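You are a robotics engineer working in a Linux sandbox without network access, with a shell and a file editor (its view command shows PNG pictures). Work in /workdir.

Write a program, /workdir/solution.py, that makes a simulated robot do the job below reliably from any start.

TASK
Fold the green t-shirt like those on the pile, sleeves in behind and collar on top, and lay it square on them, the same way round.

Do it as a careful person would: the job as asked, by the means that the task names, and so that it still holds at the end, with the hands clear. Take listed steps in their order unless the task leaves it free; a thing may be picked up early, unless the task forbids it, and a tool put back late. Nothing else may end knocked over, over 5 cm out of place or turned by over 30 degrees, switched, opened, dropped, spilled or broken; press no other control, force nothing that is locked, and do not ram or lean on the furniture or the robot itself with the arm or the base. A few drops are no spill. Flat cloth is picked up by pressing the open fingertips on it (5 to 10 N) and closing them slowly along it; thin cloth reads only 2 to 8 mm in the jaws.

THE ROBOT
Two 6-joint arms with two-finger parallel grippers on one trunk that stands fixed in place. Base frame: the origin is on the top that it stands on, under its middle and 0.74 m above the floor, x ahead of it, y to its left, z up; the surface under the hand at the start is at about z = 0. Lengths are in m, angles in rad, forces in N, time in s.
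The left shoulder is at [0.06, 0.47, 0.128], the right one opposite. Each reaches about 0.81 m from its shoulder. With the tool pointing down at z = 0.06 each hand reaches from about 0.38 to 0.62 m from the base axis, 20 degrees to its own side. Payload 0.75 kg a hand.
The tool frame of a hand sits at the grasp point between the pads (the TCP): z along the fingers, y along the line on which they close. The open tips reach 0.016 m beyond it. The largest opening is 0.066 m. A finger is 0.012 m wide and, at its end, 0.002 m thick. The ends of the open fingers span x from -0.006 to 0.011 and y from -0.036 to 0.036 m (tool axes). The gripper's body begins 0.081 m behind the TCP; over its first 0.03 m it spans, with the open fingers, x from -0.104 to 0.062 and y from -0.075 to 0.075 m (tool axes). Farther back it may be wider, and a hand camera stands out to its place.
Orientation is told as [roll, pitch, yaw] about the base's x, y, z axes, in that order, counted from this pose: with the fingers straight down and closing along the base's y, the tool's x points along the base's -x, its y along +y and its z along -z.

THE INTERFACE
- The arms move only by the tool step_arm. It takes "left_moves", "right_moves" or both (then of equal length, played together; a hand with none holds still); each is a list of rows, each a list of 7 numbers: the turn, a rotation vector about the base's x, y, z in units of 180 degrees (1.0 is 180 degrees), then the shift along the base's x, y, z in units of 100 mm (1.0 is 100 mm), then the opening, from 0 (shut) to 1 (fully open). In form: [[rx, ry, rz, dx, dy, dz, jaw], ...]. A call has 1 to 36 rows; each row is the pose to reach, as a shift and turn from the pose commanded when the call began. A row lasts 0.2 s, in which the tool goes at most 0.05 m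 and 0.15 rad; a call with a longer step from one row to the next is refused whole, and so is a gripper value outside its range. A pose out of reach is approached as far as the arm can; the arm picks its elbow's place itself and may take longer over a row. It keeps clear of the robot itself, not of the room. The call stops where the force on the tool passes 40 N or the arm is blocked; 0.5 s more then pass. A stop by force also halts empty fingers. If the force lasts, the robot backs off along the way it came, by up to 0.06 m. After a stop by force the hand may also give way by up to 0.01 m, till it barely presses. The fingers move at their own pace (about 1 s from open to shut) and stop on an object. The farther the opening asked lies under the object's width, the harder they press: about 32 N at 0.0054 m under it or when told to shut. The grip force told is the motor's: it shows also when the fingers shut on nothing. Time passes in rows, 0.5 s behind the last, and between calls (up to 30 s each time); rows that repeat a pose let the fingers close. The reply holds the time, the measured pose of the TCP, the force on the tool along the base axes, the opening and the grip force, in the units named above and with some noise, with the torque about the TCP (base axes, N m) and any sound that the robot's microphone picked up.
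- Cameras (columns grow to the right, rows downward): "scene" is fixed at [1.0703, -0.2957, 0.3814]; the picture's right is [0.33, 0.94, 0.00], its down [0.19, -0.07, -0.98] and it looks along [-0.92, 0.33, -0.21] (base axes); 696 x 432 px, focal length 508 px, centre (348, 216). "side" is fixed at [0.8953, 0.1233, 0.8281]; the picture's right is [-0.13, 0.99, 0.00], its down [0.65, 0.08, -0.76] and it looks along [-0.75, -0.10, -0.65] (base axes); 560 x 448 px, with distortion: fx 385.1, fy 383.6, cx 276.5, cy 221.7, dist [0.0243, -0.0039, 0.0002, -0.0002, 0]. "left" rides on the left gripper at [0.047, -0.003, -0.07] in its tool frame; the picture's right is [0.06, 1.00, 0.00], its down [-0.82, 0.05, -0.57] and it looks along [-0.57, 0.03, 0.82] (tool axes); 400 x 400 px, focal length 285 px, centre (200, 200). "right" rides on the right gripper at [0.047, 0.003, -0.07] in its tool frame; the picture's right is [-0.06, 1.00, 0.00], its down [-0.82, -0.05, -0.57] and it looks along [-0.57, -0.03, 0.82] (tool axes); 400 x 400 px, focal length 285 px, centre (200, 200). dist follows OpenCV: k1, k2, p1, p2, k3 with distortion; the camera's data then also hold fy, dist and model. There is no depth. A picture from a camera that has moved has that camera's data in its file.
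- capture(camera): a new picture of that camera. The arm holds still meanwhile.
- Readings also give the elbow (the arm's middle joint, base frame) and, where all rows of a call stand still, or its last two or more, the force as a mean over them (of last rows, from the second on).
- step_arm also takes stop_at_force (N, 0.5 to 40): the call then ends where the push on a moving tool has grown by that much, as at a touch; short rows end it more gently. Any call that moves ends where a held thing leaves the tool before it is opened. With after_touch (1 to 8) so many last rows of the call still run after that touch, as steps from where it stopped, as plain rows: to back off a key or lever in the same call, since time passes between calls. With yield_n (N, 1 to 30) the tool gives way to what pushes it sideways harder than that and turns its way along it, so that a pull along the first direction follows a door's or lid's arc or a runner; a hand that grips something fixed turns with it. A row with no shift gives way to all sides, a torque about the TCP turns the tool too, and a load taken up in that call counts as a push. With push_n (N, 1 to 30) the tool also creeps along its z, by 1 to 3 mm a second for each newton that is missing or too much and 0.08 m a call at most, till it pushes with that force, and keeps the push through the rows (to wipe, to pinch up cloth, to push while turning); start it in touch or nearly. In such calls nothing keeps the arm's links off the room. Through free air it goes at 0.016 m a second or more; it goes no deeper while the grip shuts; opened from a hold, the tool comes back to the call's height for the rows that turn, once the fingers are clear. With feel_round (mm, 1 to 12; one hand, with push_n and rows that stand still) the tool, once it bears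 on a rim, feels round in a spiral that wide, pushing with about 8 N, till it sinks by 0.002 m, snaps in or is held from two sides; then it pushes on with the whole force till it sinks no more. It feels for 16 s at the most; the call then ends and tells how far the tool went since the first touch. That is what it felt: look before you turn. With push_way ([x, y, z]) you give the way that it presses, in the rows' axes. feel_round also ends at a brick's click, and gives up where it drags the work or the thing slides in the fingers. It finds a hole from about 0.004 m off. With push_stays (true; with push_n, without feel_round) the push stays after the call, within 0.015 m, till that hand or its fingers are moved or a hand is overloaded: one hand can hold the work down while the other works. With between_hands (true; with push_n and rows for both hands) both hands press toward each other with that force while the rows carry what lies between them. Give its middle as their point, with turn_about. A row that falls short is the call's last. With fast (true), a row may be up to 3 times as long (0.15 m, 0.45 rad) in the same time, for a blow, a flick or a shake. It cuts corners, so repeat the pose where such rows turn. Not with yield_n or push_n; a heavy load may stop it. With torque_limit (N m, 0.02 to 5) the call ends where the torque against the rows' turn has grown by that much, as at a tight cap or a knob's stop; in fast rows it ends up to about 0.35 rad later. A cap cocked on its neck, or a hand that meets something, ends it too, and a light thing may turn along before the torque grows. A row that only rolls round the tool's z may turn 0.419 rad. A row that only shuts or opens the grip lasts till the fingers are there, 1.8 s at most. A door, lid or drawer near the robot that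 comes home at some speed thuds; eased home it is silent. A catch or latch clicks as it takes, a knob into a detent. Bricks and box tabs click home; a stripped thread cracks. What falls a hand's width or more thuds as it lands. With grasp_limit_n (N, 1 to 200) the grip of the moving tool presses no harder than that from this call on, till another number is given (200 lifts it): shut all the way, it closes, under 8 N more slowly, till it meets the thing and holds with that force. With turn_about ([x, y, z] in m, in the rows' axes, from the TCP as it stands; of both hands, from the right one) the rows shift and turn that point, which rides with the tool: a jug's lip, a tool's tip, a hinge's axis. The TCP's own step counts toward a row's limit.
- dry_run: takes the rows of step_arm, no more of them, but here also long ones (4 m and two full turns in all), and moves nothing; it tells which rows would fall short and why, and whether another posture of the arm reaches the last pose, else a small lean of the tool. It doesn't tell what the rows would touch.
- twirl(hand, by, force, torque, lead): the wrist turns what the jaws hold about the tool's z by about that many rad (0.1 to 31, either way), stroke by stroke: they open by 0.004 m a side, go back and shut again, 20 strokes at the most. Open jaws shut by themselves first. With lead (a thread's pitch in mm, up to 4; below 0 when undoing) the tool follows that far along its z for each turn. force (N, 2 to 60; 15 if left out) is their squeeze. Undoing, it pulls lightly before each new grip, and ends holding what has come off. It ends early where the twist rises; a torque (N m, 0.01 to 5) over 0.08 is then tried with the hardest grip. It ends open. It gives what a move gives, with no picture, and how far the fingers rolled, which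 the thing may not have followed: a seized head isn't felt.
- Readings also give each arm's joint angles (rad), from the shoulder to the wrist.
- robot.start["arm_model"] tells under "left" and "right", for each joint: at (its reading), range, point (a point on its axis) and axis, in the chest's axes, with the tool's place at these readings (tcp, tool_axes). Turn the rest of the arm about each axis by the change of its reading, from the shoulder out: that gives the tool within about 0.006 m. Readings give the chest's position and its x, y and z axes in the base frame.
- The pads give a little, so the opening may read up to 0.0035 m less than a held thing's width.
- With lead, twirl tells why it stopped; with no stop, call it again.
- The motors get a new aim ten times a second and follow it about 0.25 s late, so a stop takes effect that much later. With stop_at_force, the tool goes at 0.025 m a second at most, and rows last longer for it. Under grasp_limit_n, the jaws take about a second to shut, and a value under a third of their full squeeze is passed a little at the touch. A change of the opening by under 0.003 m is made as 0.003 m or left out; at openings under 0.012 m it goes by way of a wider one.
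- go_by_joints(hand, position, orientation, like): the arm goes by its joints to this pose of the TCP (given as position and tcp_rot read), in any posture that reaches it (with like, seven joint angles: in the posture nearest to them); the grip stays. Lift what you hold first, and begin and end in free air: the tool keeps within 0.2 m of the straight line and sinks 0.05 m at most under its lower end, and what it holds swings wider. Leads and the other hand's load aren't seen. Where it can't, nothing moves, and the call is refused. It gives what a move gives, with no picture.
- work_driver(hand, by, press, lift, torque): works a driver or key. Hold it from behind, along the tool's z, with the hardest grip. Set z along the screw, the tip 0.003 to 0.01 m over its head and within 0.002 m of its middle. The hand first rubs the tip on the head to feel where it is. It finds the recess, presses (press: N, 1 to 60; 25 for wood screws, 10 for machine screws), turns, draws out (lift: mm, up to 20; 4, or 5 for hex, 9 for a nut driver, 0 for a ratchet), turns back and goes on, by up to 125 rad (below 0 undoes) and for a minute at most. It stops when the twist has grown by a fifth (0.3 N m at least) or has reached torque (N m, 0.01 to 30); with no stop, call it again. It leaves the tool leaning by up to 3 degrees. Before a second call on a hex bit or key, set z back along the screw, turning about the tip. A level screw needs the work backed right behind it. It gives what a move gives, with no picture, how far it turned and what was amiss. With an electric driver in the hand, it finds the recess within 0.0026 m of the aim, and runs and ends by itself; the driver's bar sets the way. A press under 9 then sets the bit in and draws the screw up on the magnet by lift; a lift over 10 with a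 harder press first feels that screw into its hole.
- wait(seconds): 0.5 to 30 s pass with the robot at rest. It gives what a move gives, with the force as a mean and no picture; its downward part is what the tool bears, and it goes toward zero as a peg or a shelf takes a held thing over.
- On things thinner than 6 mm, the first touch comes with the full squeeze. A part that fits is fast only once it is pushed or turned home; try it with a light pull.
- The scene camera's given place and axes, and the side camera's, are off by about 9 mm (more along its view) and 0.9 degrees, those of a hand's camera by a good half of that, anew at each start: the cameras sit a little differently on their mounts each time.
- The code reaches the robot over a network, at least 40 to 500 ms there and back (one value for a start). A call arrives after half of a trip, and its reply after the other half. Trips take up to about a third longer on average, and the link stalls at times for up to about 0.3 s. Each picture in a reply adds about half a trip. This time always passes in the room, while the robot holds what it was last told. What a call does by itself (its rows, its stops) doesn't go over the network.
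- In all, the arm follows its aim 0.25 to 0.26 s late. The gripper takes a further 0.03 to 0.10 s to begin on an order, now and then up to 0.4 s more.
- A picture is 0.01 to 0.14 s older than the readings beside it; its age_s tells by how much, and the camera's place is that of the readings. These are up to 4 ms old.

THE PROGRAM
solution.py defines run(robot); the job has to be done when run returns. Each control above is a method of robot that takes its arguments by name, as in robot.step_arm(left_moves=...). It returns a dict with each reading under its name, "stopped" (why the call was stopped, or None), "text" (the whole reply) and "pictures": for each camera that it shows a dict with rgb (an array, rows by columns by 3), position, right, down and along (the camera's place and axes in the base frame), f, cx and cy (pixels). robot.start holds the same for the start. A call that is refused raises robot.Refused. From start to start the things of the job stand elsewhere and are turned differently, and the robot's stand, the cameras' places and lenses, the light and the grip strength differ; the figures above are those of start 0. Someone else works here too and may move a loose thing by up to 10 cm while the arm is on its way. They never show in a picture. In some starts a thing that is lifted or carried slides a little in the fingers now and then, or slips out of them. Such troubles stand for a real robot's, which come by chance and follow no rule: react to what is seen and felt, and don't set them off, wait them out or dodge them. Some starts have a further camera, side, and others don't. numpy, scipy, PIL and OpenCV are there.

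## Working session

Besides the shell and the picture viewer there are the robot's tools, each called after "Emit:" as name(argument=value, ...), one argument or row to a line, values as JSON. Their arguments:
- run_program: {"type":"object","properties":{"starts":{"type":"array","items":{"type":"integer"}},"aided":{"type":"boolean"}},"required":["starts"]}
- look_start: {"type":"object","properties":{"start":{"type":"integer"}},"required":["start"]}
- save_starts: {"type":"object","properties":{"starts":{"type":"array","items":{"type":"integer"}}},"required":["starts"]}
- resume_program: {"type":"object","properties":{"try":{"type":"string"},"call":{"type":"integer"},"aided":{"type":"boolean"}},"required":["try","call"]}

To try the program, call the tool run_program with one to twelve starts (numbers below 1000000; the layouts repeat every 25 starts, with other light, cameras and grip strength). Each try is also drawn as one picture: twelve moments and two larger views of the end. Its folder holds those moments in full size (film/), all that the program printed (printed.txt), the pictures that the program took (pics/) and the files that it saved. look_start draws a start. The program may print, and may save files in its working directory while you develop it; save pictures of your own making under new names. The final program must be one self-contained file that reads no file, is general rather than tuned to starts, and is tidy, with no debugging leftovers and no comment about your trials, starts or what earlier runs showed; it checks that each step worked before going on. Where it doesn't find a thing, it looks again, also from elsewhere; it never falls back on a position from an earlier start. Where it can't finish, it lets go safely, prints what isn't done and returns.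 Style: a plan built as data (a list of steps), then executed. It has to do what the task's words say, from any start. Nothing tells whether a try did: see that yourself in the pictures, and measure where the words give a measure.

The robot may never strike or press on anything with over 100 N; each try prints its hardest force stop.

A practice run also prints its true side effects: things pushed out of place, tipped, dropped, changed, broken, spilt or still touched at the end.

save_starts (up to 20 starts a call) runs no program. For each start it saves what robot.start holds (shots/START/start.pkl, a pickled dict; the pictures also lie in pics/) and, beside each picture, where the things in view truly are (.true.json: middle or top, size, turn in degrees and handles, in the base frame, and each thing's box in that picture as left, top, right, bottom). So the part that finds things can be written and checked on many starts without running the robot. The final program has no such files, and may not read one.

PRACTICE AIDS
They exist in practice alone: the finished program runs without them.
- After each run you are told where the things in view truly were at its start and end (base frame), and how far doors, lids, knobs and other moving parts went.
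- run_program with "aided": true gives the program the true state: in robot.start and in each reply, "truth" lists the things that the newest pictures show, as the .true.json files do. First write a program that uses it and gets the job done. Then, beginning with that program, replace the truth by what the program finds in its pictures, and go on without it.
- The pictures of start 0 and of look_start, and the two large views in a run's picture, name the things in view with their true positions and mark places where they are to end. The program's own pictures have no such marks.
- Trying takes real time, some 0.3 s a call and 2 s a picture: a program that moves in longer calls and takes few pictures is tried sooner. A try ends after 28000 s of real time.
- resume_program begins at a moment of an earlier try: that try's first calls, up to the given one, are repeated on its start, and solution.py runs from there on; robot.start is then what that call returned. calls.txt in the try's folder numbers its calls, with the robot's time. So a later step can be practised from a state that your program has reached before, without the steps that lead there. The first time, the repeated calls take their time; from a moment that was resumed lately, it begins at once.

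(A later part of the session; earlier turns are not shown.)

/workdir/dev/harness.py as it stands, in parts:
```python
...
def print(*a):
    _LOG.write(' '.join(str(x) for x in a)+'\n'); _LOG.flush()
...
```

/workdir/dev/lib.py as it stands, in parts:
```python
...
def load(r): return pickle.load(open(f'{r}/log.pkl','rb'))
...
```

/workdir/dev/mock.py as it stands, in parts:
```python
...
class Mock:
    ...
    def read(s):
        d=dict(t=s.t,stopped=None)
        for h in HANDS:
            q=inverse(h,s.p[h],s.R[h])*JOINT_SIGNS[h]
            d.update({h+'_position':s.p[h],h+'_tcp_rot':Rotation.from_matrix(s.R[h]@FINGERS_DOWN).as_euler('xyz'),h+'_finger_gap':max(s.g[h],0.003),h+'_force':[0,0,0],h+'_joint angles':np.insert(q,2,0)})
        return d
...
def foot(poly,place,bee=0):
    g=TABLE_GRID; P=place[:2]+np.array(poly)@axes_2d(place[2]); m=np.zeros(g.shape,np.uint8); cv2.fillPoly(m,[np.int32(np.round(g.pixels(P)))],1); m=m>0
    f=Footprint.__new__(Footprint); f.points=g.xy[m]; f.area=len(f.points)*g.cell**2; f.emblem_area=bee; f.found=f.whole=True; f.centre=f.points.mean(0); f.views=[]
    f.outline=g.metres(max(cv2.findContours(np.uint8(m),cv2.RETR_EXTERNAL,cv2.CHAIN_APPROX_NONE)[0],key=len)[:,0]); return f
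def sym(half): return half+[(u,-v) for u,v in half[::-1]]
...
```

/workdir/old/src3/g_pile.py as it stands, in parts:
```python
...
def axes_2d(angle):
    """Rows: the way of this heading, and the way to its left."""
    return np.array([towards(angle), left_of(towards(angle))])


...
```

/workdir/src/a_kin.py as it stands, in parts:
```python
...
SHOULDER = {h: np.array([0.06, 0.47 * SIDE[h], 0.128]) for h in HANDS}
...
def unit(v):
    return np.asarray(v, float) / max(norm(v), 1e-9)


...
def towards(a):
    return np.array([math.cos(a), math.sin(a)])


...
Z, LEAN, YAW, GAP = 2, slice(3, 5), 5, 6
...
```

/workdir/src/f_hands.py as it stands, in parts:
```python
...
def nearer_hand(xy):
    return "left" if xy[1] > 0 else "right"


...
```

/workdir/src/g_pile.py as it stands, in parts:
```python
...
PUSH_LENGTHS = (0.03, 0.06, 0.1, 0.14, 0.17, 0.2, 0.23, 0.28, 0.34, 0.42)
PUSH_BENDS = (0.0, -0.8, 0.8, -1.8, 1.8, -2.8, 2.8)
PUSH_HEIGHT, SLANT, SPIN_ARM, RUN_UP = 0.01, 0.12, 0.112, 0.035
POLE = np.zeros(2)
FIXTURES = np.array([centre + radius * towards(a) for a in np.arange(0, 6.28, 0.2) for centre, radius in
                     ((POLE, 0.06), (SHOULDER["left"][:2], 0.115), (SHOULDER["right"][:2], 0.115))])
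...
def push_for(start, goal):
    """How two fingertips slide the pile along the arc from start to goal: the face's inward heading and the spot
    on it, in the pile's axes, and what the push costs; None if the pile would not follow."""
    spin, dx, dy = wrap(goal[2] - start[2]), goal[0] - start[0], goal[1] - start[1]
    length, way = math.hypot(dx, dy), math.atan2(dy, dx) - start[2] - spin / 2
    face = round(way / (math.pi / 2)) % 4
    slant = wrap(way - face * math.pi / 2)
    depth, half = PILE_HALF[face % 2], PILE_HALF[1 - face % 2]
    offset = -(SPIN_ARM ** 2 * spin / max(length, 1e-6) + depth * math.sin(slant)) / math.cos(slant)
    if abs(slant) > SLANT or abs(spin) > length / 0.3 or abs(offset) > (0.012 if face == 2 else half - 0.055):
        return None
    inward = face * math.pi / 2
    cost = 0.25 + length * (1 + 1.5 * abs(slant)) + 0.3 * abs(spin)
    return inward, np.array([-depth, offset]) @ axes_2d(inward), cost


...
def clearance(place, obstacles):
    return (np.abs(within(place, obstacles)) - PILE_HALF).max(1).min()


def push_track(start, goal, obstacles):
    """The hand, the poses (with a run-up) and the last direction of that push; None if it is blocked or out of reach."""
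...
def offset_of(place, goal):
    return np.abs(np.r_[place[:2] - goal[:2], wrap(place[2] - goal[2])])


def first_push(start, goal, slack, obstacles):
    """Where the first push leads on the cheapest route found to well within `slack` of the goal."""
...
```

View /workdir/tmp/a.jpg

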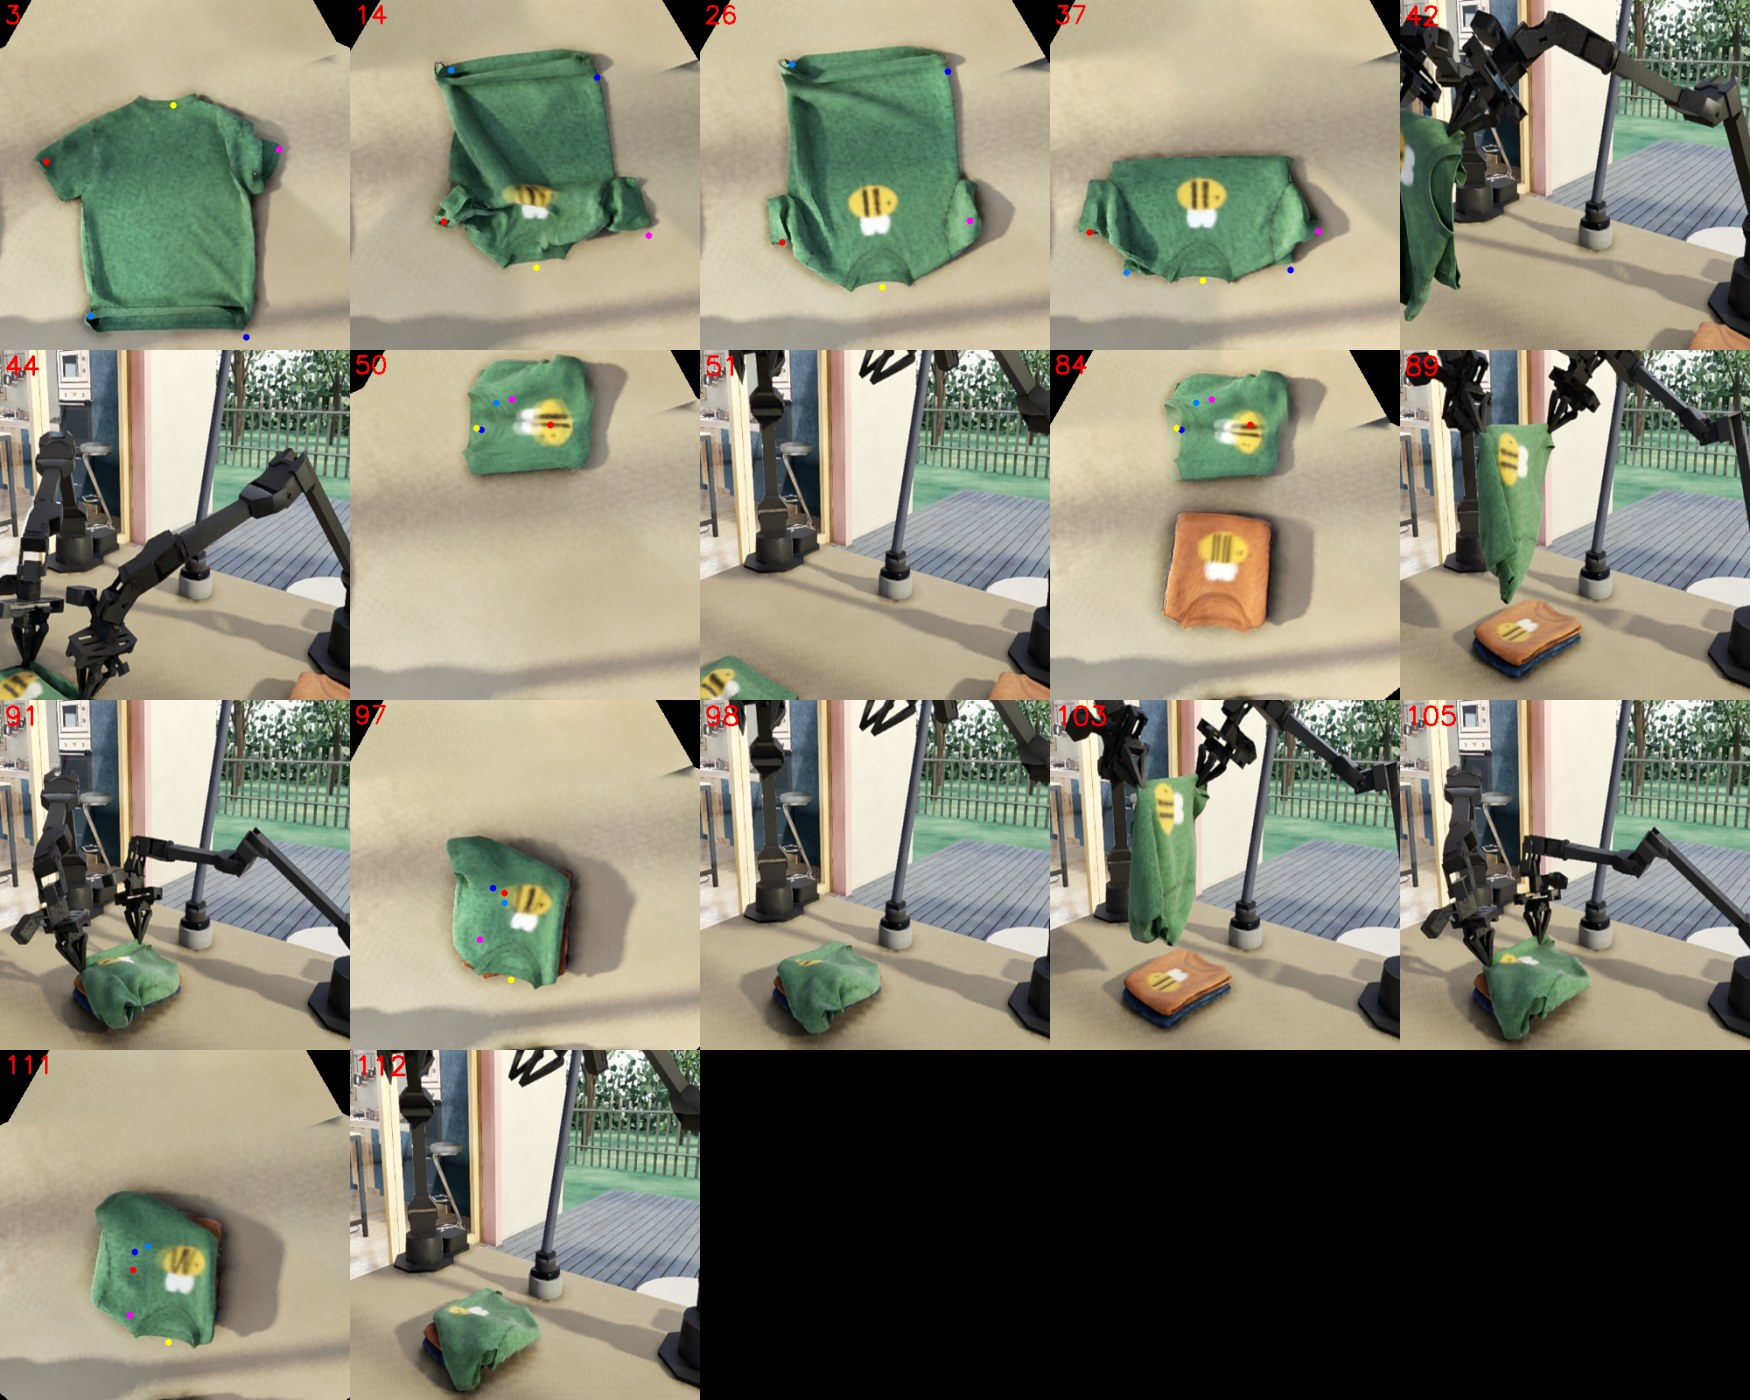

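```bash
cd /workdir && grep -A2 "push_n\|#5[5-8] \|#6[5-8] \|#7[5-8] " runs/024_start3/log.txt | cut -c1-250 | grep -v "^--\|>>\|PUSH\|CREASE"; cat dev/t22.py; cat dev/t21.py; cat dev/lib.py
```

```text
  #6 [21s t=234.6] rows=5 {'push_n': 7} | l [0.1279, 0.1486, 0.0181] F[0.7, -0.6, 9.6] gap 0.0023 | r [0.1384, -0.1299, 0.0164] F[0.0, 1.3, 10.0] gap 0.0029
       off(mm) l [-0.  0.  1.] aim [0.135 0.147 0.02  0.    0.    0.799 0.   ] r [ 0.  0. -3.] aim [ 0.133 -0.117  0.02   0.     0.    -0.771  0.   ]
  #7 [38s t=238.5] rows=15 {'fast': True} | l [0.3252, 0.133, 0.4632] F[-1.6, 0.1, -3.1] gap 0.0021 | r [0.336, -0.1514, 0.4547] F[-0.1, 1.3, -1.7] gap 0.0029
  #17 [104s t=260.2] rows=5 {'push_n': 7} | l [0.5768, 0.134, 0.0236] F[-4.6, 1.5, 7.9] gap 0.0038 | r [0.5922, -0.1143, 0.0144] F[-7.4, -3.8, 9.1] gap 0.0032
       off(mm) l [-3. -7.  8.] aim [ 0.585  0.146  0.02   0.153 -0.128 -0.696  0.   ] r [-3.  6.  2.] aim [ 0.602 -0.109  0.019  0.256  0.307  0.875  0.   ]
  #18 [118s t=263.0] rows=9 {'fast': True} | l [0.3365, 0.1356, 0.4612] F[-0.7, -1.1, -3.1] gap 0.0036 | r [0.3443, -0.1545, 0.4597] F[-0.1, 0.5, -3.3] gap 0.003
  #29 [229s t=297.3] rows=5 {'push_n': 7} | l [0.4013, 0.1431, 0.019] F[1.3, -0.7, 8.3] gap 0.0038 | r [0.4324, -0.1562, 0.0171] F[0.8, -0.2, 8.4] gap 0.0036
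       off(mm) l [ 2.  1. -1.] aim [0.406 0.146 0.024 0.    0.    1.669 0.   ] r [ 1. -2. -7.] aim [ 0.435 -0.139  0.024  0.     0.    -1.472  0.   ]
  #40 [302s t=324.5] rows=5 {'push_n': 7} | l [0.2421, -0.0496, 0.017] F[-0.2, 0.4, 9.9] gap 0.0061 | r [0.4169, -0.0488, 0.0182] F[1.3, 1.5, 7.5] gap 0.0046
       off(mm) l [2. 0. 2.] aim [ 0.248 -0.052  0.023  0.348  0.041  0.117  0.   ] r [-3. -2. -5.] aim [ 0.421 -0.032  0.024 -0.143 -0.01   0.117  0.   ]
  #55 [407s t=357.6] rows=11 {'fast': True} | l [0.3111, 0.6165, 0.0631] F[0.9, 0.7, 1.6] gap 0.0657
       off(mm) l [-1. -1.  8.] aim [ 0.306  0.624  0.055  0.02  -0.349 -1.513  0.066]
  #56 [407s t=359.0] rows=3 {} | l [0.3114, 0.6171, 0.0288] F[1.1, 1.0, 1.7] gap 0.0657
       off(mm) l [-0. -1.  4.] aim [ 0.306  0.624  0.025  0.02  -0.349 -1.513  0.066]
  #57 [414s t=365.6] rows=35 {} | l [0.3262, 0.2283, 0.0221] F[2.4, -3.2, -0.8] gap 0.0655
      TEXT ['stopped in row 29 (left hand): the force on the tool passed its limit at 40 N (the readings are from after the stop); the commanded pose is now the me']
      ENDED 29
  #58 [415s t=367.5] rows=5 {} | l [0.3279, 0.2654, 0.184] F[-0.4, -0.1, -1.8] gap 0.0657
       off(mm) l [ 2.  6. -6.] aim [ 0.33   0.267  0.19  -0.003 -0.337 -1.548  0.066]
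  #65 [426s t=385.5] rows=13 {'fast': True} | l [0.3323, 0.2603, 0.0635] F[0.9, -0.3, 1.2] gap 0.0657
       off(mm) l [1. 2. 9.] aim [ 0.334  0.263  0.055  0.022 -0.349 -1.507  0.066]
  #66 [427s t=387.0] rows=3 {} | l [0.3315, 0.2603, 0.0296] F[0.8, -0.2, 1.5] gap 0.0657
       off(mm) l [-1.  1.  5.] aim [ 0.334  0.263  0.025  0.022 -0.349 -1.507  0.066]
  #67 [430s t=389.6] rows=10 {} | l [0.354, 0.1573, 0.022] F[3.2, -4.4, 1.3] gap 0.0657
      TEXT ['stopped in row 9 (left hand): the force on the tool passed its limit at 40 N (the readings are from after the stop); the commanded pose is now the mea']
      ENDED 9
  #68 [431s t=391.4] rows=5 {} | l [0.3585, 0.1919, 0.1804] F[0.3, 0.5, -2.0] gap 0.0657
       off(mm) l [ 1.  3. -9.] aim [ 0.363  0.195  0.19  -0.017 -0.341 -1.597  0.066]
  #75 [442s t=409.3] rows=13 {'fast': True} | l [0.3392, 0.1949, 0.061] F[0.5, 0.1, 1.0] gap 0.0657
       off(mm) l [0. 2. 7.] aim [ 0.342  0.197  0.055 -0.002 -0.35  -1.575  0.066]
  #76 [443s t=410.8] rows=3 {} | l [0.3393, 0.1951, 0.0289] F[0.7, -0.6, 1.6] gap 0.0657
       off(mm) l [-0.  2.  5.] aim [ 0.342  0.197  0.025 -0.002 -0.35  -1.575  0.066]
  #77 [446s t=413.3] rows=8 {} | l [0.3555, 0.1029, 0.0223] F[-1.9, 4.0, 1.6] gap 0.0657
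       off(mm) l [ 3. 11. -2.] aim [ 0.357  0.096  0.025 -0.053 -0.346 -1.722  0.066]
  #78 [447s t=415.2] rows=5 {} | l [0.3537, 0.1249, 0.1751] F[-0.6, -1.1, -2.6] gap 0.0657
       off(mm) l [ -3.   1. -15.] aim [ 0.362  0.13   0.19  -0.053 -0.346 -1.722  0.066]
  #87 [477s t=436.0] rows=5 {'push_n': 7} | l [0.4997, 0.0791, 0.0259] F[-2.5, 3.3, 9.2] gap 0.003 | r [0.5126, -0.1199, 0.0169] F[2.6, 1.0, 7.7] gap 0.0047
       off(mm) l [2. 0. 4.] aim [ 0.501  0.083  0.023  0.024 -0.349 -1.502  0.   ] r [ 3. -3. -4.] aim [ 0.514 -0.103  0.024 -0.01   0.15  -1.502  0.   ]
  #101 [639s t=470.5] rows=5 {'push_n': 7} | l [0.2219, -0.0477, 0.0582] F[-0.7, 3.4, 8.9] gap 0.0042 | r [0.3878, -0.0862, 0.0601] F[1.9, 2.4, 8.6] gap 0.0042
       off(mm) l [ 4.  1. -2.] aim [ 0.226 -0.049  0.066  0.148 -0.022 -3.288  0.   ] r [-2.  3. -5.] aim [ 0.391 -0.073  0.066 -0.148  0.022 -0.146  0.   ]
exec(open('/workdir/dev/mock.py').read())
import time
par=foot(PARCEL,PARKING-[0.005,0,0]); obs=np.vstack([FIXTURES,par.outline[::6],par.outline[::6]-(0.02,0)])
def route(p,goal,slack,obs):
    for k in range(8):
        if np.all(offset_of(p,goal)<slack): return p
        t=time.time()
        try: n=first_push(p,goal,slack,obs)
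        except Trouble as e: print('    ',e,time.time()-t); return p
        h,poses,way=push_track(p,n,obs); print('    ',h,'lean %.2f'%(poses[0][LEAN]@towards(p[2]+push_for(p,n)[0])),'face',round(push_for(p,n)[0]/1.57),push_for(p,n)[1],'->',n,'%.1fs'%(time.time()-t)); p=n
for name,(x,y,a) in {'A':(0.307,0.483,181),'A2':(0.407,0.483,181),'B':(0.293,-0.383,1),'B2':(0.343,-0.433,1),'C':(0.559,0.407,136),'D':(0.549,-0.417,46)}.items():
    h=np.array([x,y,math.radians(a)]); print(name)
    p=route(h,np.r_[MEETING,math.pi/2-1.42*np.sign(math.cos(h[2]))],MEETING_SLACK,obs); print('  back')
    goal=h.copy()
    while clearance(goal, FIXTURES) < 0.016: goal[:2] += 0.002 * unit(goal[:2] - SHOULDER[nearer_hand(goal)][:2])
    route(p,goal,np.array([0.018,0.018,0.2]),FIXTURES)
exec(open('/workdir/dev/mock.py').read()); VERB=False; CHECK=True
_fit=fitted; CL=[0,0]
def fitted(hand,pose):
    r=_fit(hand,pose); CL[0]=max(CL[0],abs(r[YAW]-pose[YAW])); CL[1]=max(CL[1],norm(r[:3]-pose[:3])); return r
def trial(name,f):
    m=Mock(); job=Job(m); survey(job.rig); m.log=[]; CL[:]=[0,0]
    try: f(job); survey(job.rig)
    except Trouble as e: print(name,"   TROUBLE",e); return
    L=np.array(m.log); print(name,'apart',L[:,0].round(3),'pole %.3f low %.3f'%(L[:,1].min(),L[:,2].min()),'clip',np.round(CL,3),'t %.0f'%m.t)
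def bee(f,pl): f.emblem=(pl[:2]-0.14*towards(pl[2]))[None]; f.emblem_area=0.003; return f
for a in (0,math.pi):
    for da in (0,):
        pl=np.r_[(0.565 if a==0 else 0.18),0,a+da]; f=bee(foot(FLAT,pl),pl)
        def g(job): job.shirt=lambda *a:f; fold_in_half(job)
        trial(f'half {a:.1f}',g)
    for da in (0,0.1,-0.1):
        pl=np.r_[np.array([0.315,0])-0.04*left_of(towards(a))+0.111*towards(a),a+da]; f=bee(foot(HALFF,pl),pl)
        def g(job): job.shirt=lambda *a:f; job.facing=towards(a); fold_sides(job)
        trial(f'sides {a:.1f} {da}',g)
    for off in [(0,0,0),(-0.025,0.03,0.2),(-0.025,-0.03,-0.2),(0.025,0.03,-0.2),(0.025,-0.03,0.2),(0.025,0.03,0.2),(0.025,-0.03,-0.2)]:
        pile=np.r_[MEETING,abs(a-0.15)]+off
        f=bee(foot(PARCEL,PARKING),PARKING+[0,0.11,0]); trial(f'stack {pile}',lambda job:lay_folded(job,parcel_layout(f,ALONG_Y),0,pile,PILE_HEIGHT,SIDE_TRACK))
        f=bee(foot(PARCEL,pile),pile+np.r_[0.11*towards(pile[2]),0]); trial(f'   again',lambda job:lay_folded(job,parcel_layout(f,towards(a)),PILE_HEIGHT,pile,PILE_HEIGHT,SIDE_TRACK))
import pickle,glob,sys,json,re,os
for f in sorted(glob.glob('/workdir/src/[a-y]_*.py')): exec(open(f).read())
sys.path.insert(0,'/workdir/dev'); from mont import mont
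np.set_printoptions(precision=3,suppress=True,linewidth=220)
def mkview(d,err=None):
    v=View.__new__(View); v.hand=d['hand']; v.joints=d['joints']; v.rgb=d['rgb']; v.focal=d['focal']; v.centre=d['centre']; v.mount=d['mount']; v.mount_axes=d['mount_axes']; v.truth=d['truth']; v.n=d['n']
    v.clear=np.full(v.rgb.shape[:2],255,np.uint8)
    for o in FINGER_OUTLINES: cv2.fillPoly(v.clear,[np.int32(np.array(o)*v.clear.shape[::-1])],0)
    return v.correct(d['error'] if err is None else err[v.hand])
def load(r): return pickle.load(open(f'{r}/log.pkl','rb'))
def runs(n): return sorted(glob.glob(f'/workdir/runs/{n:03d}_*'),key=lambda r:int(re.findall(r'start(\d+)',r)[0]))
def stno(r): return int(re.findall(r'start(\d+)',r)[0])
PILES={0:(0.307,0.483,91),1:(0.307,0.483,91),2:(0.293,-0.383,-89),3:(0.307,0.483,91),4:(0.407,0.483,91),5:(0.407,0.483,91),6:(0.559,0.407,46),7:(0.343,-0.433,-89),9:(0.559,0.407,46),11:(0.407,0.483,91),13:(0.549,-0.417,-44),15:(0.549,-0.417,-44),22:(0.549,-0.417,-44),24:(0.559,0.407,46)}
def rect(x,y,a,w=0.189,l=0.229):
    return np.array([[-w,-l],[w,-l],[w,l],[-w,l]])/2@rot_z(math.radians(a))[:2,:2].T+[x,y]
def ortho(V,G=None,z=0.005,truth=True,flip=True):
    G=G or Grid((0.0,-0.42),(0.76,0.42),0.0015)
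    acc=np.zeros(G.shape+(3,)); w=np.zeros(G.shape)
    for v in V:
        c,s=G.warp(v,z); d=cv2.distanceTransform(np.uint8(s),cv2.DIST_L2,3).clip(0,60)**4
        d=d*np.where(c.max(-1)<25,0.01,1)
        acc+=c*d[...,None]; w+=d
    im=(acc/np.maximum(w,1e-9)[...,None]).astype(np.uint8)[...,::-1].copy()
    t=[x for x in (V[-1].truth or []) if 'green' in x['name']]
    if t and truth:
        for k,p in enumerate(t[0]['own_corners']+[t[0]['neck']]):
            cv2.circle(im,np.int32(G.pixels(p[:2])),4,[(255,0,0),(255,128,0),(0,0,255),(255,0,255),(0,255,255)][k],-1)
    return im,G
def show(im): return cv2.rotate(im[::-1],cv2.ROTATE_90_COUNTERCLOCKWISE).copy()  # x up, y left
```

```bash
cd /workdir && cat dev/mock.py; mkdir -p old/v024 && cp src/*.py old/v024/; python - <<'E'
import json,glob
for s in (0,2,6,13):
    for f in sorted(glob.glob(f'/workdir/shots/{s}/pics/*.true.json'))[:2]:
        d=json.load(open(f)); print(s,f[-25:],str(d)[:900])
E
```

```text
exec(open('/workdir/dev/lib.py').read())
class Refused(Exception): pass
class Mock:
    Refused=Refused
    def __init__(s):
        s.p={h:home(h)[:3] for h in HANDS}; s.R={h:FINGERS_DOWN.copy() for h in HANDS}; s.g={h:0.066 for h in HANDS}; s.t=0; s.start=s.read(); s.log=[]
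    def read(s):
        d=dict(t=s.t,stopped=None)
        for h in HANDS:
            q=inverse(h,s.p[h],s.R[h])*JOINT_SIGNS[h]
            d.update({h+'_position':s.p[h],h+'_tcp_rot':Rotation.from_matrix(s.R[h]@FINGERS_DOWN).as_euler('xyz'),h+'_finger_gap':max(s.g[h],0.003),h+'_force':[0,0,0],h+'_joint angles':np.insert(q,2,0)})
        return d
    def step_arm(s,fast=False,**k):
        n=0; P={}
        for h in HANDS:
            if h+'_moves' in k:
                r=np.array(k[h+'_moves']); n=len(r); assert n<=36
                p0,R0=s.p[h],s.R[h]; P[h]=[]
                for row in r:
                    p=p0+row[3:6]/10; R=turn(row[:3]*math.pi)@R0
                    assert norm(p-s.p[h])<=0.05*(3 if fast else 1)+1e-6 and norm(turn_of(R@s.R[h].T))<=0.15*(3 if fast else 1)+1e-6,(norm(p-s.p[h]),norm(turn_of(R@s.R[h].T)))
                    q=inverse(h,p,R)
                    if not (np.all(q>JOINT_LOW-0.03) and np.all(q<JOINT_HIGH+0.03)) or norm(forward(h,q)[0]-p)>0.002: print('   LIMIT',h,p,q)
                    s.p[h],s.R[h],s.g[h]=p,R,row[6]*0.066; P[h].append((p,R))
        s.t+=0.2*n+0.7
        if CHECK:
            A=[]
            for i in range(n):
                for h in P: s.p[h],s.R[h]=P[h][i]
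                A.append(apart(s))
            s.log.append(np.min(A,0)); s.worst=np.argmin(A,0)
        if VERB: print(f'  t={s.t:.1f} n={n}',*[f'{h[0]} {pose_of(h,s.p[h],s.R[h],s.g[h])}' for h in P])
        return s.read()
    def capture(s,camera):
        if camera not in HANDS: return {}
        h=camera; return dict(pictures={h:dict(rgb=np.zeros((400,400,3),np.uint8),f=285,cx=200,cy=200,position=s.p[h],right=s.R[h][:,0],down=s.R[h][:,1],along=s.R[h][:,2])})
VERB=True; CHECK=False
def foot(poly,place,bee=0):
    g=TABLE_GRID; P=place[:2]+np.array(poly)@axes_2d(place[2]); m=np.zeros(g.shape,np.uint8); cv2.fillPoly(m,[np.int32(np.round(g.pixels(P)))],1); m=m>0
    f=Footprint.__new__(Footprint); f.points=g.xy[m]; f.area=len(f.points)*g.cell**2; f.emblem_area=bee; f.found=f.whole=True; f.centre=f.points.mean(0); f.views=[]
    f.outline=g.metres(max(cv2.findContours(np.uint8(m),cv2.RETR_EXTERNAL,cv2.CHAIN_APPROX_NONE)[0],key=len)[:,0]); return f
def sym(half): return half+[(u,-v) for u,v in half[::-1]]
FLAT=sym([(-0.01,0.02),(0,0.047),(-0.035,0.15),(-0.1,0.245),(-0.175,0.205),(-0.16,0.152),(-0.42,0.152)])
BUNCH=sym([(-0.01,0.02),(0,0.047),(-0.05,0.14),(-0.12,0.2),(-0.175,0.19),(-0.16,0.152),(-0.42,0.152)])
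STRIP=sym([(-0.01,0.02),(0,0.047),(-0.015,0.095),(-0.42,0.095)])
PARCEL=sym([(0.112,0.095),(-0.112,0.095)])
def _box(x0,x1,y,z0,z1): return np.array([(a,b,c) for a in np.linspace(x0,x1,6) for b in np.linspace(-y,y,7) for c in np.linspace(z0,z1,4)])
BODY=np.vstack([_box(-0.035,0.062,0.075,-0.13,-0.081),_box(-0.03,0.035,0.04,-0.25,-0.13),_box(-0.115,-0.03,0.03,-0.15,-0.07),_box(0.03,0.07,0.022,-0.09,-0.05),_box(-0.01,0.015,0.02,-0.05,0.016)])
from scipy.spatial import cKDTree
def cloud(h,p,R):
    q=inverse(h,p,R); elbow=SHOULDER[h]+UPPER_ARM*(rot_z(q[0])@rot_y(q[1]+ELBOW_SET))[:,2]; w=p-0.2*R[:,2]
    arm=np.array([elbow+s*(w-elbow)+0.03*np.array(d) for s in np.linspace(0,1,12) for d in [(1,0,0),(-1,0,0),(0,1,0),(0,-1,0),(0,0,1),(0,0,-1)]])
    return np.vstack([p+BODY@R.T,arm])
def apart(s):
    c=[cloud(h,s.p[h],s.R[h]) for h in HANDS]
    return cKDTree(c[0]).query(c[1])[0].min(), min(np.linalg.norm(x[:,:2],axis=1).min() for x in c), min(x[:len(BODY)-168,2].min() for x in c)
HALFF=sym([(-0.01,0.02),(0,0.047),(-0.035,0.15),(-0.1,0.22),(-0.175,0.2),(-0.16,0.152),(-0.222,0.152)])
0 0/pics/000_left.true.json {'time_s': 0.0, 'things': [{'name': 'green t-shirt', 'centre': [0.274, -0.116, 0.029], 'corners': [[0.207, -0.012, 0.007], [0.172, -0.169, 0.018], [0.304, -0.222, 0.01], [0.37, -0.098, 0.011]], 'top_z': 0.091, 'own_corners': [[0.322, -0.105, 0.001], [0.274, -0.103, 0.001], [0.22, -0.038, 0.002], [0.294, -0.217, 0.005]], 'lies_open': 0.22, 'neck': [0.223, -0.139, 0.002]}, {'name': 'folded t-shirt', 'centre': [0.307, 0.483, 0.031], 'size': [0.189, 0.229, 0.021], 'yaw': 91.0, 'tilt': 0, 'foot_top_z': [0.021, 0.042], 'box': [95, 0, 295, 94]}, {'name': 'folded t-shirt', 'centre': [0.309, 0.48, 0.01], 'size': [0.189, 0.229, 0.021], 'yaw': 89.0, 'tilt': 0, 'foot_top_z': [-0.002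, 0.022], 'box': [93, 0, 260, 96]}]}
0 /pics/000_right.true.json {'time_s': 0.0, 'things': [{'name': 'green t-shirt', 'centre': [0.274, -0.116, 0.029], 'corners': [[0.207, -0.012, 0.007], [0.172, -0.169, 0.018], [0.304, -0.222, 0.01], [0.37, -0.098, 0.011]], 'top_z': 0.091, 'own_corners': [[0.322, -0.105, 0.001], [0.274, -0.103, 0.001], [0.22, -0.038, 0.002], [0.294, -0.217, 0.005]], 'lies_open': 0.22, 'neck': [0.223, -0.139, 0.002]}, {'name': 'folded t-shirt', 'centre': [0.307, 0.483, 0.031], 'size': [0.189, 0.229, 0.021], 'yaw': 91.0, 'tilt': 0, 'foot_top_z': [0.021, 0.042]}, {'name': 'folded t-shirt', 'centre': [0.309, 0.48, 0.01], 'size': [0.189, 0.229, 0.021], 'yaw': 89.0, 'tilt': 0, 'foot_top_z': [-0.002, 0.022]}]}
2 2/pics/000_left.true.json {'time_s': 0.0, 'things': [{'name': 'green t-shirt', 'centre': [0.357, 0.249, 0.029], 'corners': [[0.399, 0.133, 0.007], [0.469, 0.278, 0.018], [0.351, 0.36, 0.01], [0.259, 0.253, 0.011]], 'top_z': 0.09, 'own_corners': [[0.307, 0.249, 0.001], [0.354, 0.237, 0.001], [0.391, 0.161, 0.002], [0.36, 0.352, 0.005]], 'lies_open': 0.21, 'neck': [0.412, 0.26, 0.002], 'box': [0, 0, 160, 160]}, {'name': 'folded t-shirt', 'centre': [0.293, -0.383, 0.031], 'size': [0.189, 0.229, 0.021], 'yaw': -89.0, 'tilt': 0, 'foot_top_z': [0.021, 0.042]}, {'name': 'folded t-shirt', 'centre': [0.291, -0.38, 0.01], 'size': [0.189, 0.229, 0.021], 'yaw': -91.0, 'tilt': 0, 'foot_top_z': [-0.002, 0.022]}]}
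2 /pics/000_right.true.json {'time_s': 0.0, 'things': [{'name': 'green t-shirt', 'centre': [0.357, 0.249, 0.029], 'corners': [[0.399, 0.133, 0.007], [0.469, 0.278, 0.018], [0.351, 0.36, 0.01], [0.259, 0.253, 0.011]], 'top_z': 0.09, 'own_corners': [[0.307, 0.249, 0.001], [0.354, 0.237, 0.001], [0.391, 0.161, 0.002], [0.36, 0.352, 0.005]], 'lies_open': 0.21, 'neck': [0.412, 0.26, 0.002]}, {'name': 'folded t-shirt', 'centre': [0.293, -0.383, 0.031], 'size': [0.189, 0.229, 0.021], 'yaw': -89.0, 'tilt': 0, 'foot_top_z': [0.021, 0.042], 'box': [173, 0, 400, 85]}, {'name': 'folded t-shirt', 'centre': [0.291, -0.38, 0.01], 'size': [0.189, 0.229, 0.021], 'yaw': -91.0, 'tilt': 0, 'foot_top_z': [-0.002, 0.022]}]}
6 6/pics/000_left.true.json {'time_s': 0.0, 'things': [{'name': 'green t-shirt', 'centre': [0.179, -0.01, 0.029], 'corners': [[0.213, 0.108, 0.007], [0.071, 0.031, 0.018], [0.118, -0.104, 0.009], [0.256, -0.071, 0.011]], 'top_z': 0.091, 'own_corners': [[0.219, -0.04, 0.001], [0.188, -0.002, 0.001], [0.202, 0.081, 0.002], [0.116, -0.092, 0.005]], 'lies_open': 0.22, 'neck': [0.127, 0.013, 0.002], 'box': [0, 0, 165, 42]}]}
6 /pics/000_right.true.json {'time_s': 0.0, 'things': [{'name': 'green t-shirt', 'centre': [0.179, -0.01, 0.029], 'corners': [[0.213, 0.108, 0.007], [0.071, 0.031, 0.018], [0.118, -0.104, 0.009], [0.256, -0.071, 0.011]], 'top_z': 0.091, 'own_corners': [[0.219, -0.04, 0.001], [0.188, -0.002, 0.001], [0.202, 0.081, 0.002], [0.116, -0.092, 0.005]], 'lies_open': 0.22, 'neck': [0.127, 0.013, 0.002]}]}
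13 3/pics/000_left.true.json {'time_s': 0.0, 'things': [{'name': 'green t-shirt', 'centre': [0.167, 0.055, 0.029], 'corners': [[0.282, 0.009, 0.007], [0.219, 0.157, 0.018], [0.08, 0.124, 0.009], [0.098, -0.016, 0.011]], 'top_z': 0.09, 'own_corners': [[0.134, 0.018, 0.001], [0.174, 0.044, 0.001], [0.256, 0.022, 0.002], [0.092, 0.126, 0.005]], 'lies_open': 0.22, 'neck': [0.195, 0.103, 0.002], 'box': [31, 0, 140, 30]}]}
13 /pics/000_right.true.json {'time_s': 0.0, 'things': [{'name': 'green t-shirt', 'centre': [0.167, 0.055, 0.029], 'corners': [[0.282, 0.009, 0.007], [0.219, 0.157, 0.018], [0.08, 0.124, 0.009], [0.098, -0.016, 0.011]], 'top_z': 0.09, 'own_corners': [[0.134, 0.018, 0.001], [0.174, 0.044, 0.001], [0.256, 0.022, 0.002], [0.092, 0.126, 0.005]], 'lies_open': 0.22, 'neck': [0.195, 0.103, 0.002]}]}
```

```bash
cd /workdir && python - <<'E'
import re
p='src/g_pile.py'; s=open(p).read()
s=s.replace("PUSH_BENDS = (0.0, -0.8, 0.8, -1.8, 1.8, -2.8, 2.8)","PUSH_BENDS = (0.0, -1.2, 1.2, -2.5, 2.5, -3.7, 3.7, -4.9, 4.9)")
s=s.replace("PUSH_HEIGHT, SLANT, SPIN_ARM, RUN_UP = 0.01,","PUSH_HEIGHT, SLANT, SPIN_ARM, RUN_UP = 0.014,")
s=s.replace("""    if abs(slant) > SLANT or abs(spin) > length / 0.3 or abs(offset) > (0.012 if face == 2 else half - 0.055):
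        return None
    inward = face * math.pi / 2
    cost = 0.25 + length * (1 + 1.5 * abs(slant)) + 0.3 * abs(spin)
    return inward, np.array([-depth, offset]) @ axes_2d(inward), cost""","""    room = 0.012 if face == 2 else half - 0.055  # at the collar end the fingertips stay on the collar's points
    if abs(slant) > SLANT or abs(spin) > length / 0.18 or abs(offset) > room + 0.012:
        return None
    inward = face * math.pi / 2
    cost = 0.25 + length * (1 + 1.5 * abs(slant)) + 0.1 * abs(spin)
    return inward, np.array([-depth, np.clip(offset, -room, room)]) @ axes_2d(inward), cost""")
open(p,'w').write(s)
E
cat > dev/t23.py <<'E'
exec(open('/workdir/dev/mock.py').read())
import time
BODYF=sym([(-0.01,0.02),(0,0.047),(-0.035,0.16),(-0.222,0.16)])
def route(p,goal,slack,obs):
    for k in range(8):
        if np.all(offset_of(p,goal)<slack): return p
        t=time.time()
        try: n=first_push(p,goal,slack,obs)
        except Trouble as e: print('    ',e,time.time()-t); return goal
        h,poses,way=push_track(p,n,obs); print('    ',h,'lean %.2f'%(poses[0][LEAN]@towards(p[2]+push_for(p,n)[0])),'face',round(push_for(p,n)[0]/1.57),push_for(p,n)[1],'->',n[:2],'%.0f'%math.degrees(n[2]),'%.1fs'%(time.time()-t)); p=n
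    return p
X=float(sys.argv[1])
obs=np.vstack([FIXTURES,foot(BODYF,np.r_[X-0.115,0,0]).outline[::6]])
for name,(x,y,a) in {'A':(0.307,0.483,181),'A2':(0.407,0.483,181),'B':(0.293,-0.383,1),'B2':(0.343,-0.433,1),'C':(0.559,0.407,136),'D':(0.549,-0.417,46)}.items():
  for sg in (1,-1):
    if name in 'CD' and sg<0: continue
    h=np.array([x,y,math.radians(a)]); print(name,sg)
    p=route(h,np.r_[X,0,sg*math.pi/2],np.array([0.02,0.04,0.25]),obs); print('  back')
    goal=h.copy()
    while clearance(goal, FIXTURES) < 0.016: goal[:2] += 0.002 * unit(goal[:2] - SHOULDER[nearer_hand(goal)][:2])
    route(p,goal,np.array([0.018,0.018,0.2]),FIXTURES)
E
timeout 550 python dev/t23.py 0.475
```

```text
A 1
     left lean 0.35 face 1 [-0.046 -0.095] -> [0.257 0.32 ] 145 2.2s
     left lean 0.35 face 3 [0.031 0.095] -> [0.356 0.419] 125 0.2s
     left lean 0.35 face 2 [ 0.115 -0.012] -> [0.475 0.   ] 90 0.0s
  back
     right lean 0.55 face 0 [-0.115 -0.04 ] -> [0.468 0.06 ] 103 3.2s
     right lean 0.55 face 0 [-0.115  0.031] -> [0.467 0.23 ] 78 0.6s
     left lean 0.05 face 0 [-0.115 -0.031] -> [0.392 0.561] 127 0.2s
     left lean 0.35 face 1 [ 0.059 -0.095] -> [0.315 0.444] 166 0.0s
     left lean 0.35 face 3 [-0.058  0.095] -> [0.317 0.483] 175 0.0s
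A -1
     left lean 0.35 face 1 [ 0.031 -0.095] -> [0.334 0.346] 201 0.8s
     left lean 0.35 face 2 [0.115 0.012] -> [0.362 0.357] 203 0.2s
     left lean 0.35 face 1 [ 0.059 -0.095] -> [0.517 0.232] 259 0.0s
     left lean 0.35 face 0 [-0.115  0.   ] -> [0.475 0.   ] -90 0.0s
  back
     right lean 0.55 face 2 [ 0.115 -0.012] -> [0.499 0.199] -104 14.3s
     left lean 0.05 face 2 [ 0.115 -0.012] -> [0.528 0.294] -111 5.8s
     left lean 0.25 face 0 [-0.115  0.04 ] -> [0.395 0.145] -153 1.3s
     right lean 0.45 face 3 [0.046 0.094] -> [0.367 0.241] -174 0.1s
     left lean 0.35 face 3 [-0.01   0.095] -> [0.317 0.483] 187 0.0s
A2 1
     left lean 0.35 face 1 [-0.046 -0.095] -> [0.338 0.295] 139 1.8s
     left lean 0.35 face 3 [0.06  0.094] -> [0.359 0.316] 130 0.1s
     left lean 0.35 face 2 [ 0.115 -0.012] -> [0.486 0.   ] 90 0.0s
  back
     right lean 0.55 face 0 [-0.115  0.015] -> [0.51  0.199] 76 5.9s
     left lean 0.15 face 0 [-0.115  0.04 ] -> [0.531 0.255] 64 0.3s
     left lean 0.05 face 0 [-0.115 -0.04 ] -> [0.474 0.59 ] 136 0.0s
     left lean 0.25 face 1 [ 0.059 -0.095] -> [0.417 0.473] 175 0.0s
A2 -1
     left lean 0.35 face 1 [ 0.046 -0.095] -> [0.55  0.242] 240 0.2s
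     left lean 0.25 face 0 [-0.115 -0.021] -> [0.475 0.   ] -90 0.0s
  back
     right lean 0.55 face 2 [ 0.115 -0.012] -> [0.499 0.199] -104 26.7s
     left lean 0.05 face 2 [ 0.115 -0.012] -> [0.528 0.294] -111 12.6s
     left lean 0.25 face 0 [-0.115  0.04 ] -> [0.395 0.145] -153 2.5s
     right lean 0.45 face 3 [0.06  0.094] -> [0.373 0.243] -181 0.0s
     left lean 0.35 face 3 [0.008 0.095] -> [0.397 0.483] 181 0.0s
B 1
     right lean 0.35 face 1 [ 0.059 -0.095] -> [ 0.283 -0.324] 18 4.0s
     right lean 0.35 face 3 [-0.046  0.095] -> [ 0.331 -0.412] 39 0.2s
     right lean 0.15 face 0 [-0.115 -0.04 ] -> [ 0.464 -0.022] 90 0.0s
  back
     left lean 0.35 face 2 [ 0.115 -0.012] -> [ 0.462 -0.082] 86 3.9s
     left lean 0.55 face 2 [ 0.115 -0.   ] -> [ 0.455 -0.182] 86 0.7s
     right lean 0.05 face 1 [-0.06  -0.095] -> [ 0.327 -0.125] 47 0.2s
     right lean 0.35 face 3 [0.046 0.094] -> [ 0.408 -0.393] -13 0.1s
     right lean 0.35 face 2 [0.115 0.012] -> [ 0.314 -0.379] -5 0.0s
B -1
     right lean 0.35 face 1 [-0.    -0.095] -> [ 0.291 -0.283] 1 0.7s
     right lean 0.35 face 0 [-0.115  0.04 ] -> [ 0.427 -0.317] -29 0.1s
     right lean 0.35 face 1 [-0.06  -0.095] -> [ 0.532 -0.223] -68 0.1s
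     right lean 0.35 face 2 [ 0.115 -0.012] -> [0.475 0.   ] -90 0.0s
  back
     left lean 0.55 face 0 [-0.115  0.04 ] -> [ 0.468 -0.06 ] -103 19.3s
     left lean 0.55 face 0 [-0.115 -0.015] -> [ 0.449 -0.198] -93 2.2s
     right lean 0.05 face 0 [-0.115 -0.031] -> [ 0.466 -0.337] -73 0.9s
     right lean 0.05 face 3 [-0.059  0.095] -> [ 0.316 -0.512] -8 0.2s
     right lean 0.35 face 1 [ 0.024 -0.095] -> [ 0.314 -0.389] 1 0.0s
B2 1
     right lean 0.35 face 1 [ 0.046 -0.095] -> [ 0.305 -0.298] 31 1.4s
     right lean 0.35 face 3 [-0.059  0.095] -> [ 0.343 -0.345] 48 0.2s
     right lean 0.35 face 0 [-0.115 -0.026] -> [0.475 0.   ] 90 0.0s
  back
     right lean 0.35 face 0 [-0.115  0.04 ] -> [0.482 0.06 ] 77 14.9s
     left lean 0.55 face 2 [ 0.115 -0.   ] -> [ 0.431 -0.165] 77 1.9s
     right lean 0.25 face 1 [-0.06  -0.095] -> [ 0.342 -0.12 ] 49 0.7s
     right lean 0.35 face 3 [0.06  0.094] -> [ 0.414 -0.273] 1 0.2s
     right lean 0.35 face 3 [0.    0.095] -> [ 0.418 -0.413] 1 0.0s
     right lean 0.25 face 2 [0.115 0.011] -> [ 0.343 -0.423] 1 0.0s
B2 -1
     right lean 0.35 face 1 [-0.06  -0.095] -> [ 0.517 -0.213] -78 0.0s
     right lean 0.35 face 2 [ 0.115 -0.003] -> [0.475 0.   ] -90 0.0s
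  back
     left lean 0.55 face 0 [-0.115  0.04 ] -> [ 0.468 -0.06 ] -103 7.8s
     left lean 0.55 face 0 [-0.115 -0.015] -> [ 0.449 -0.198] -93 0.4s
     right lean 0.05 face 0 [-0.115 -0.04 ] -> [ 0.478 -0.335] -63 0.2s
     right lean 0.05 face 3 [-0.059  0.095] -> [ 0.362 -0.499] -7 0.1s
     right lean 0.35 face 1 [ 0.054 -0.095] -> [ 0.353 -0.423] 7 0.0s
C 1
     left lean 0.05 face 1 [ 0.031 -0.095] -> [0.521 0.361] 145 0.6s
     left lean 0.05 face 1 [-0.031 -0.095] -> [0.395 0.246] 120 0.0s
     left lean 0.35 face 2 [ 0.115 -0.012] -> [0.475 0.   ] 90 0.0s
  back
     right lean 0.55 face 0 [-0.115 -0.04 ] -> [0.468 0.06 ] 103 5.8s
     right lean 0.55 face 0 [-0.115  0.031] -> [0.467 0.23 ] 78 0.4s
     left lean 0.05 face 0 [-0.115 -0.04 ] -> [0.459 0.369] 108 0.0s
     left lean 0.35 face 3 [-0.053  0.095] -> [0.549 0.417] 136 0.0s
D 1
     right lean 0.05 face 1 [-0.046 -0.095] -> [ 0.511 -0.371] 33 2.7s
     right lean 0.05 face 1 [ 0.059 -0.095] -> [ 0.399 -0.286] 73 0.1s
     right lean 0.35 face 0 [-0.115 -0.001] -> [ 0.475 -0.022] 82 0.0s
  back
     left lean 0.55 face 2 [ 0.115 -0.   ] -> [ 0.456 -0.161] 82 12.1s
     right lean 0.05 face 1 [-0.06  -0.095] -> [ 0.363 -0.123] 54 3.4s
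     right lean 0.35 face 3 [0.031 0.095] -> [ 0.503 -0.306] 21 0.2s
     right lean 0.35 face 3 [-0.039  0.095] -> [ 0.559 -0.407] 46 0.0s
```

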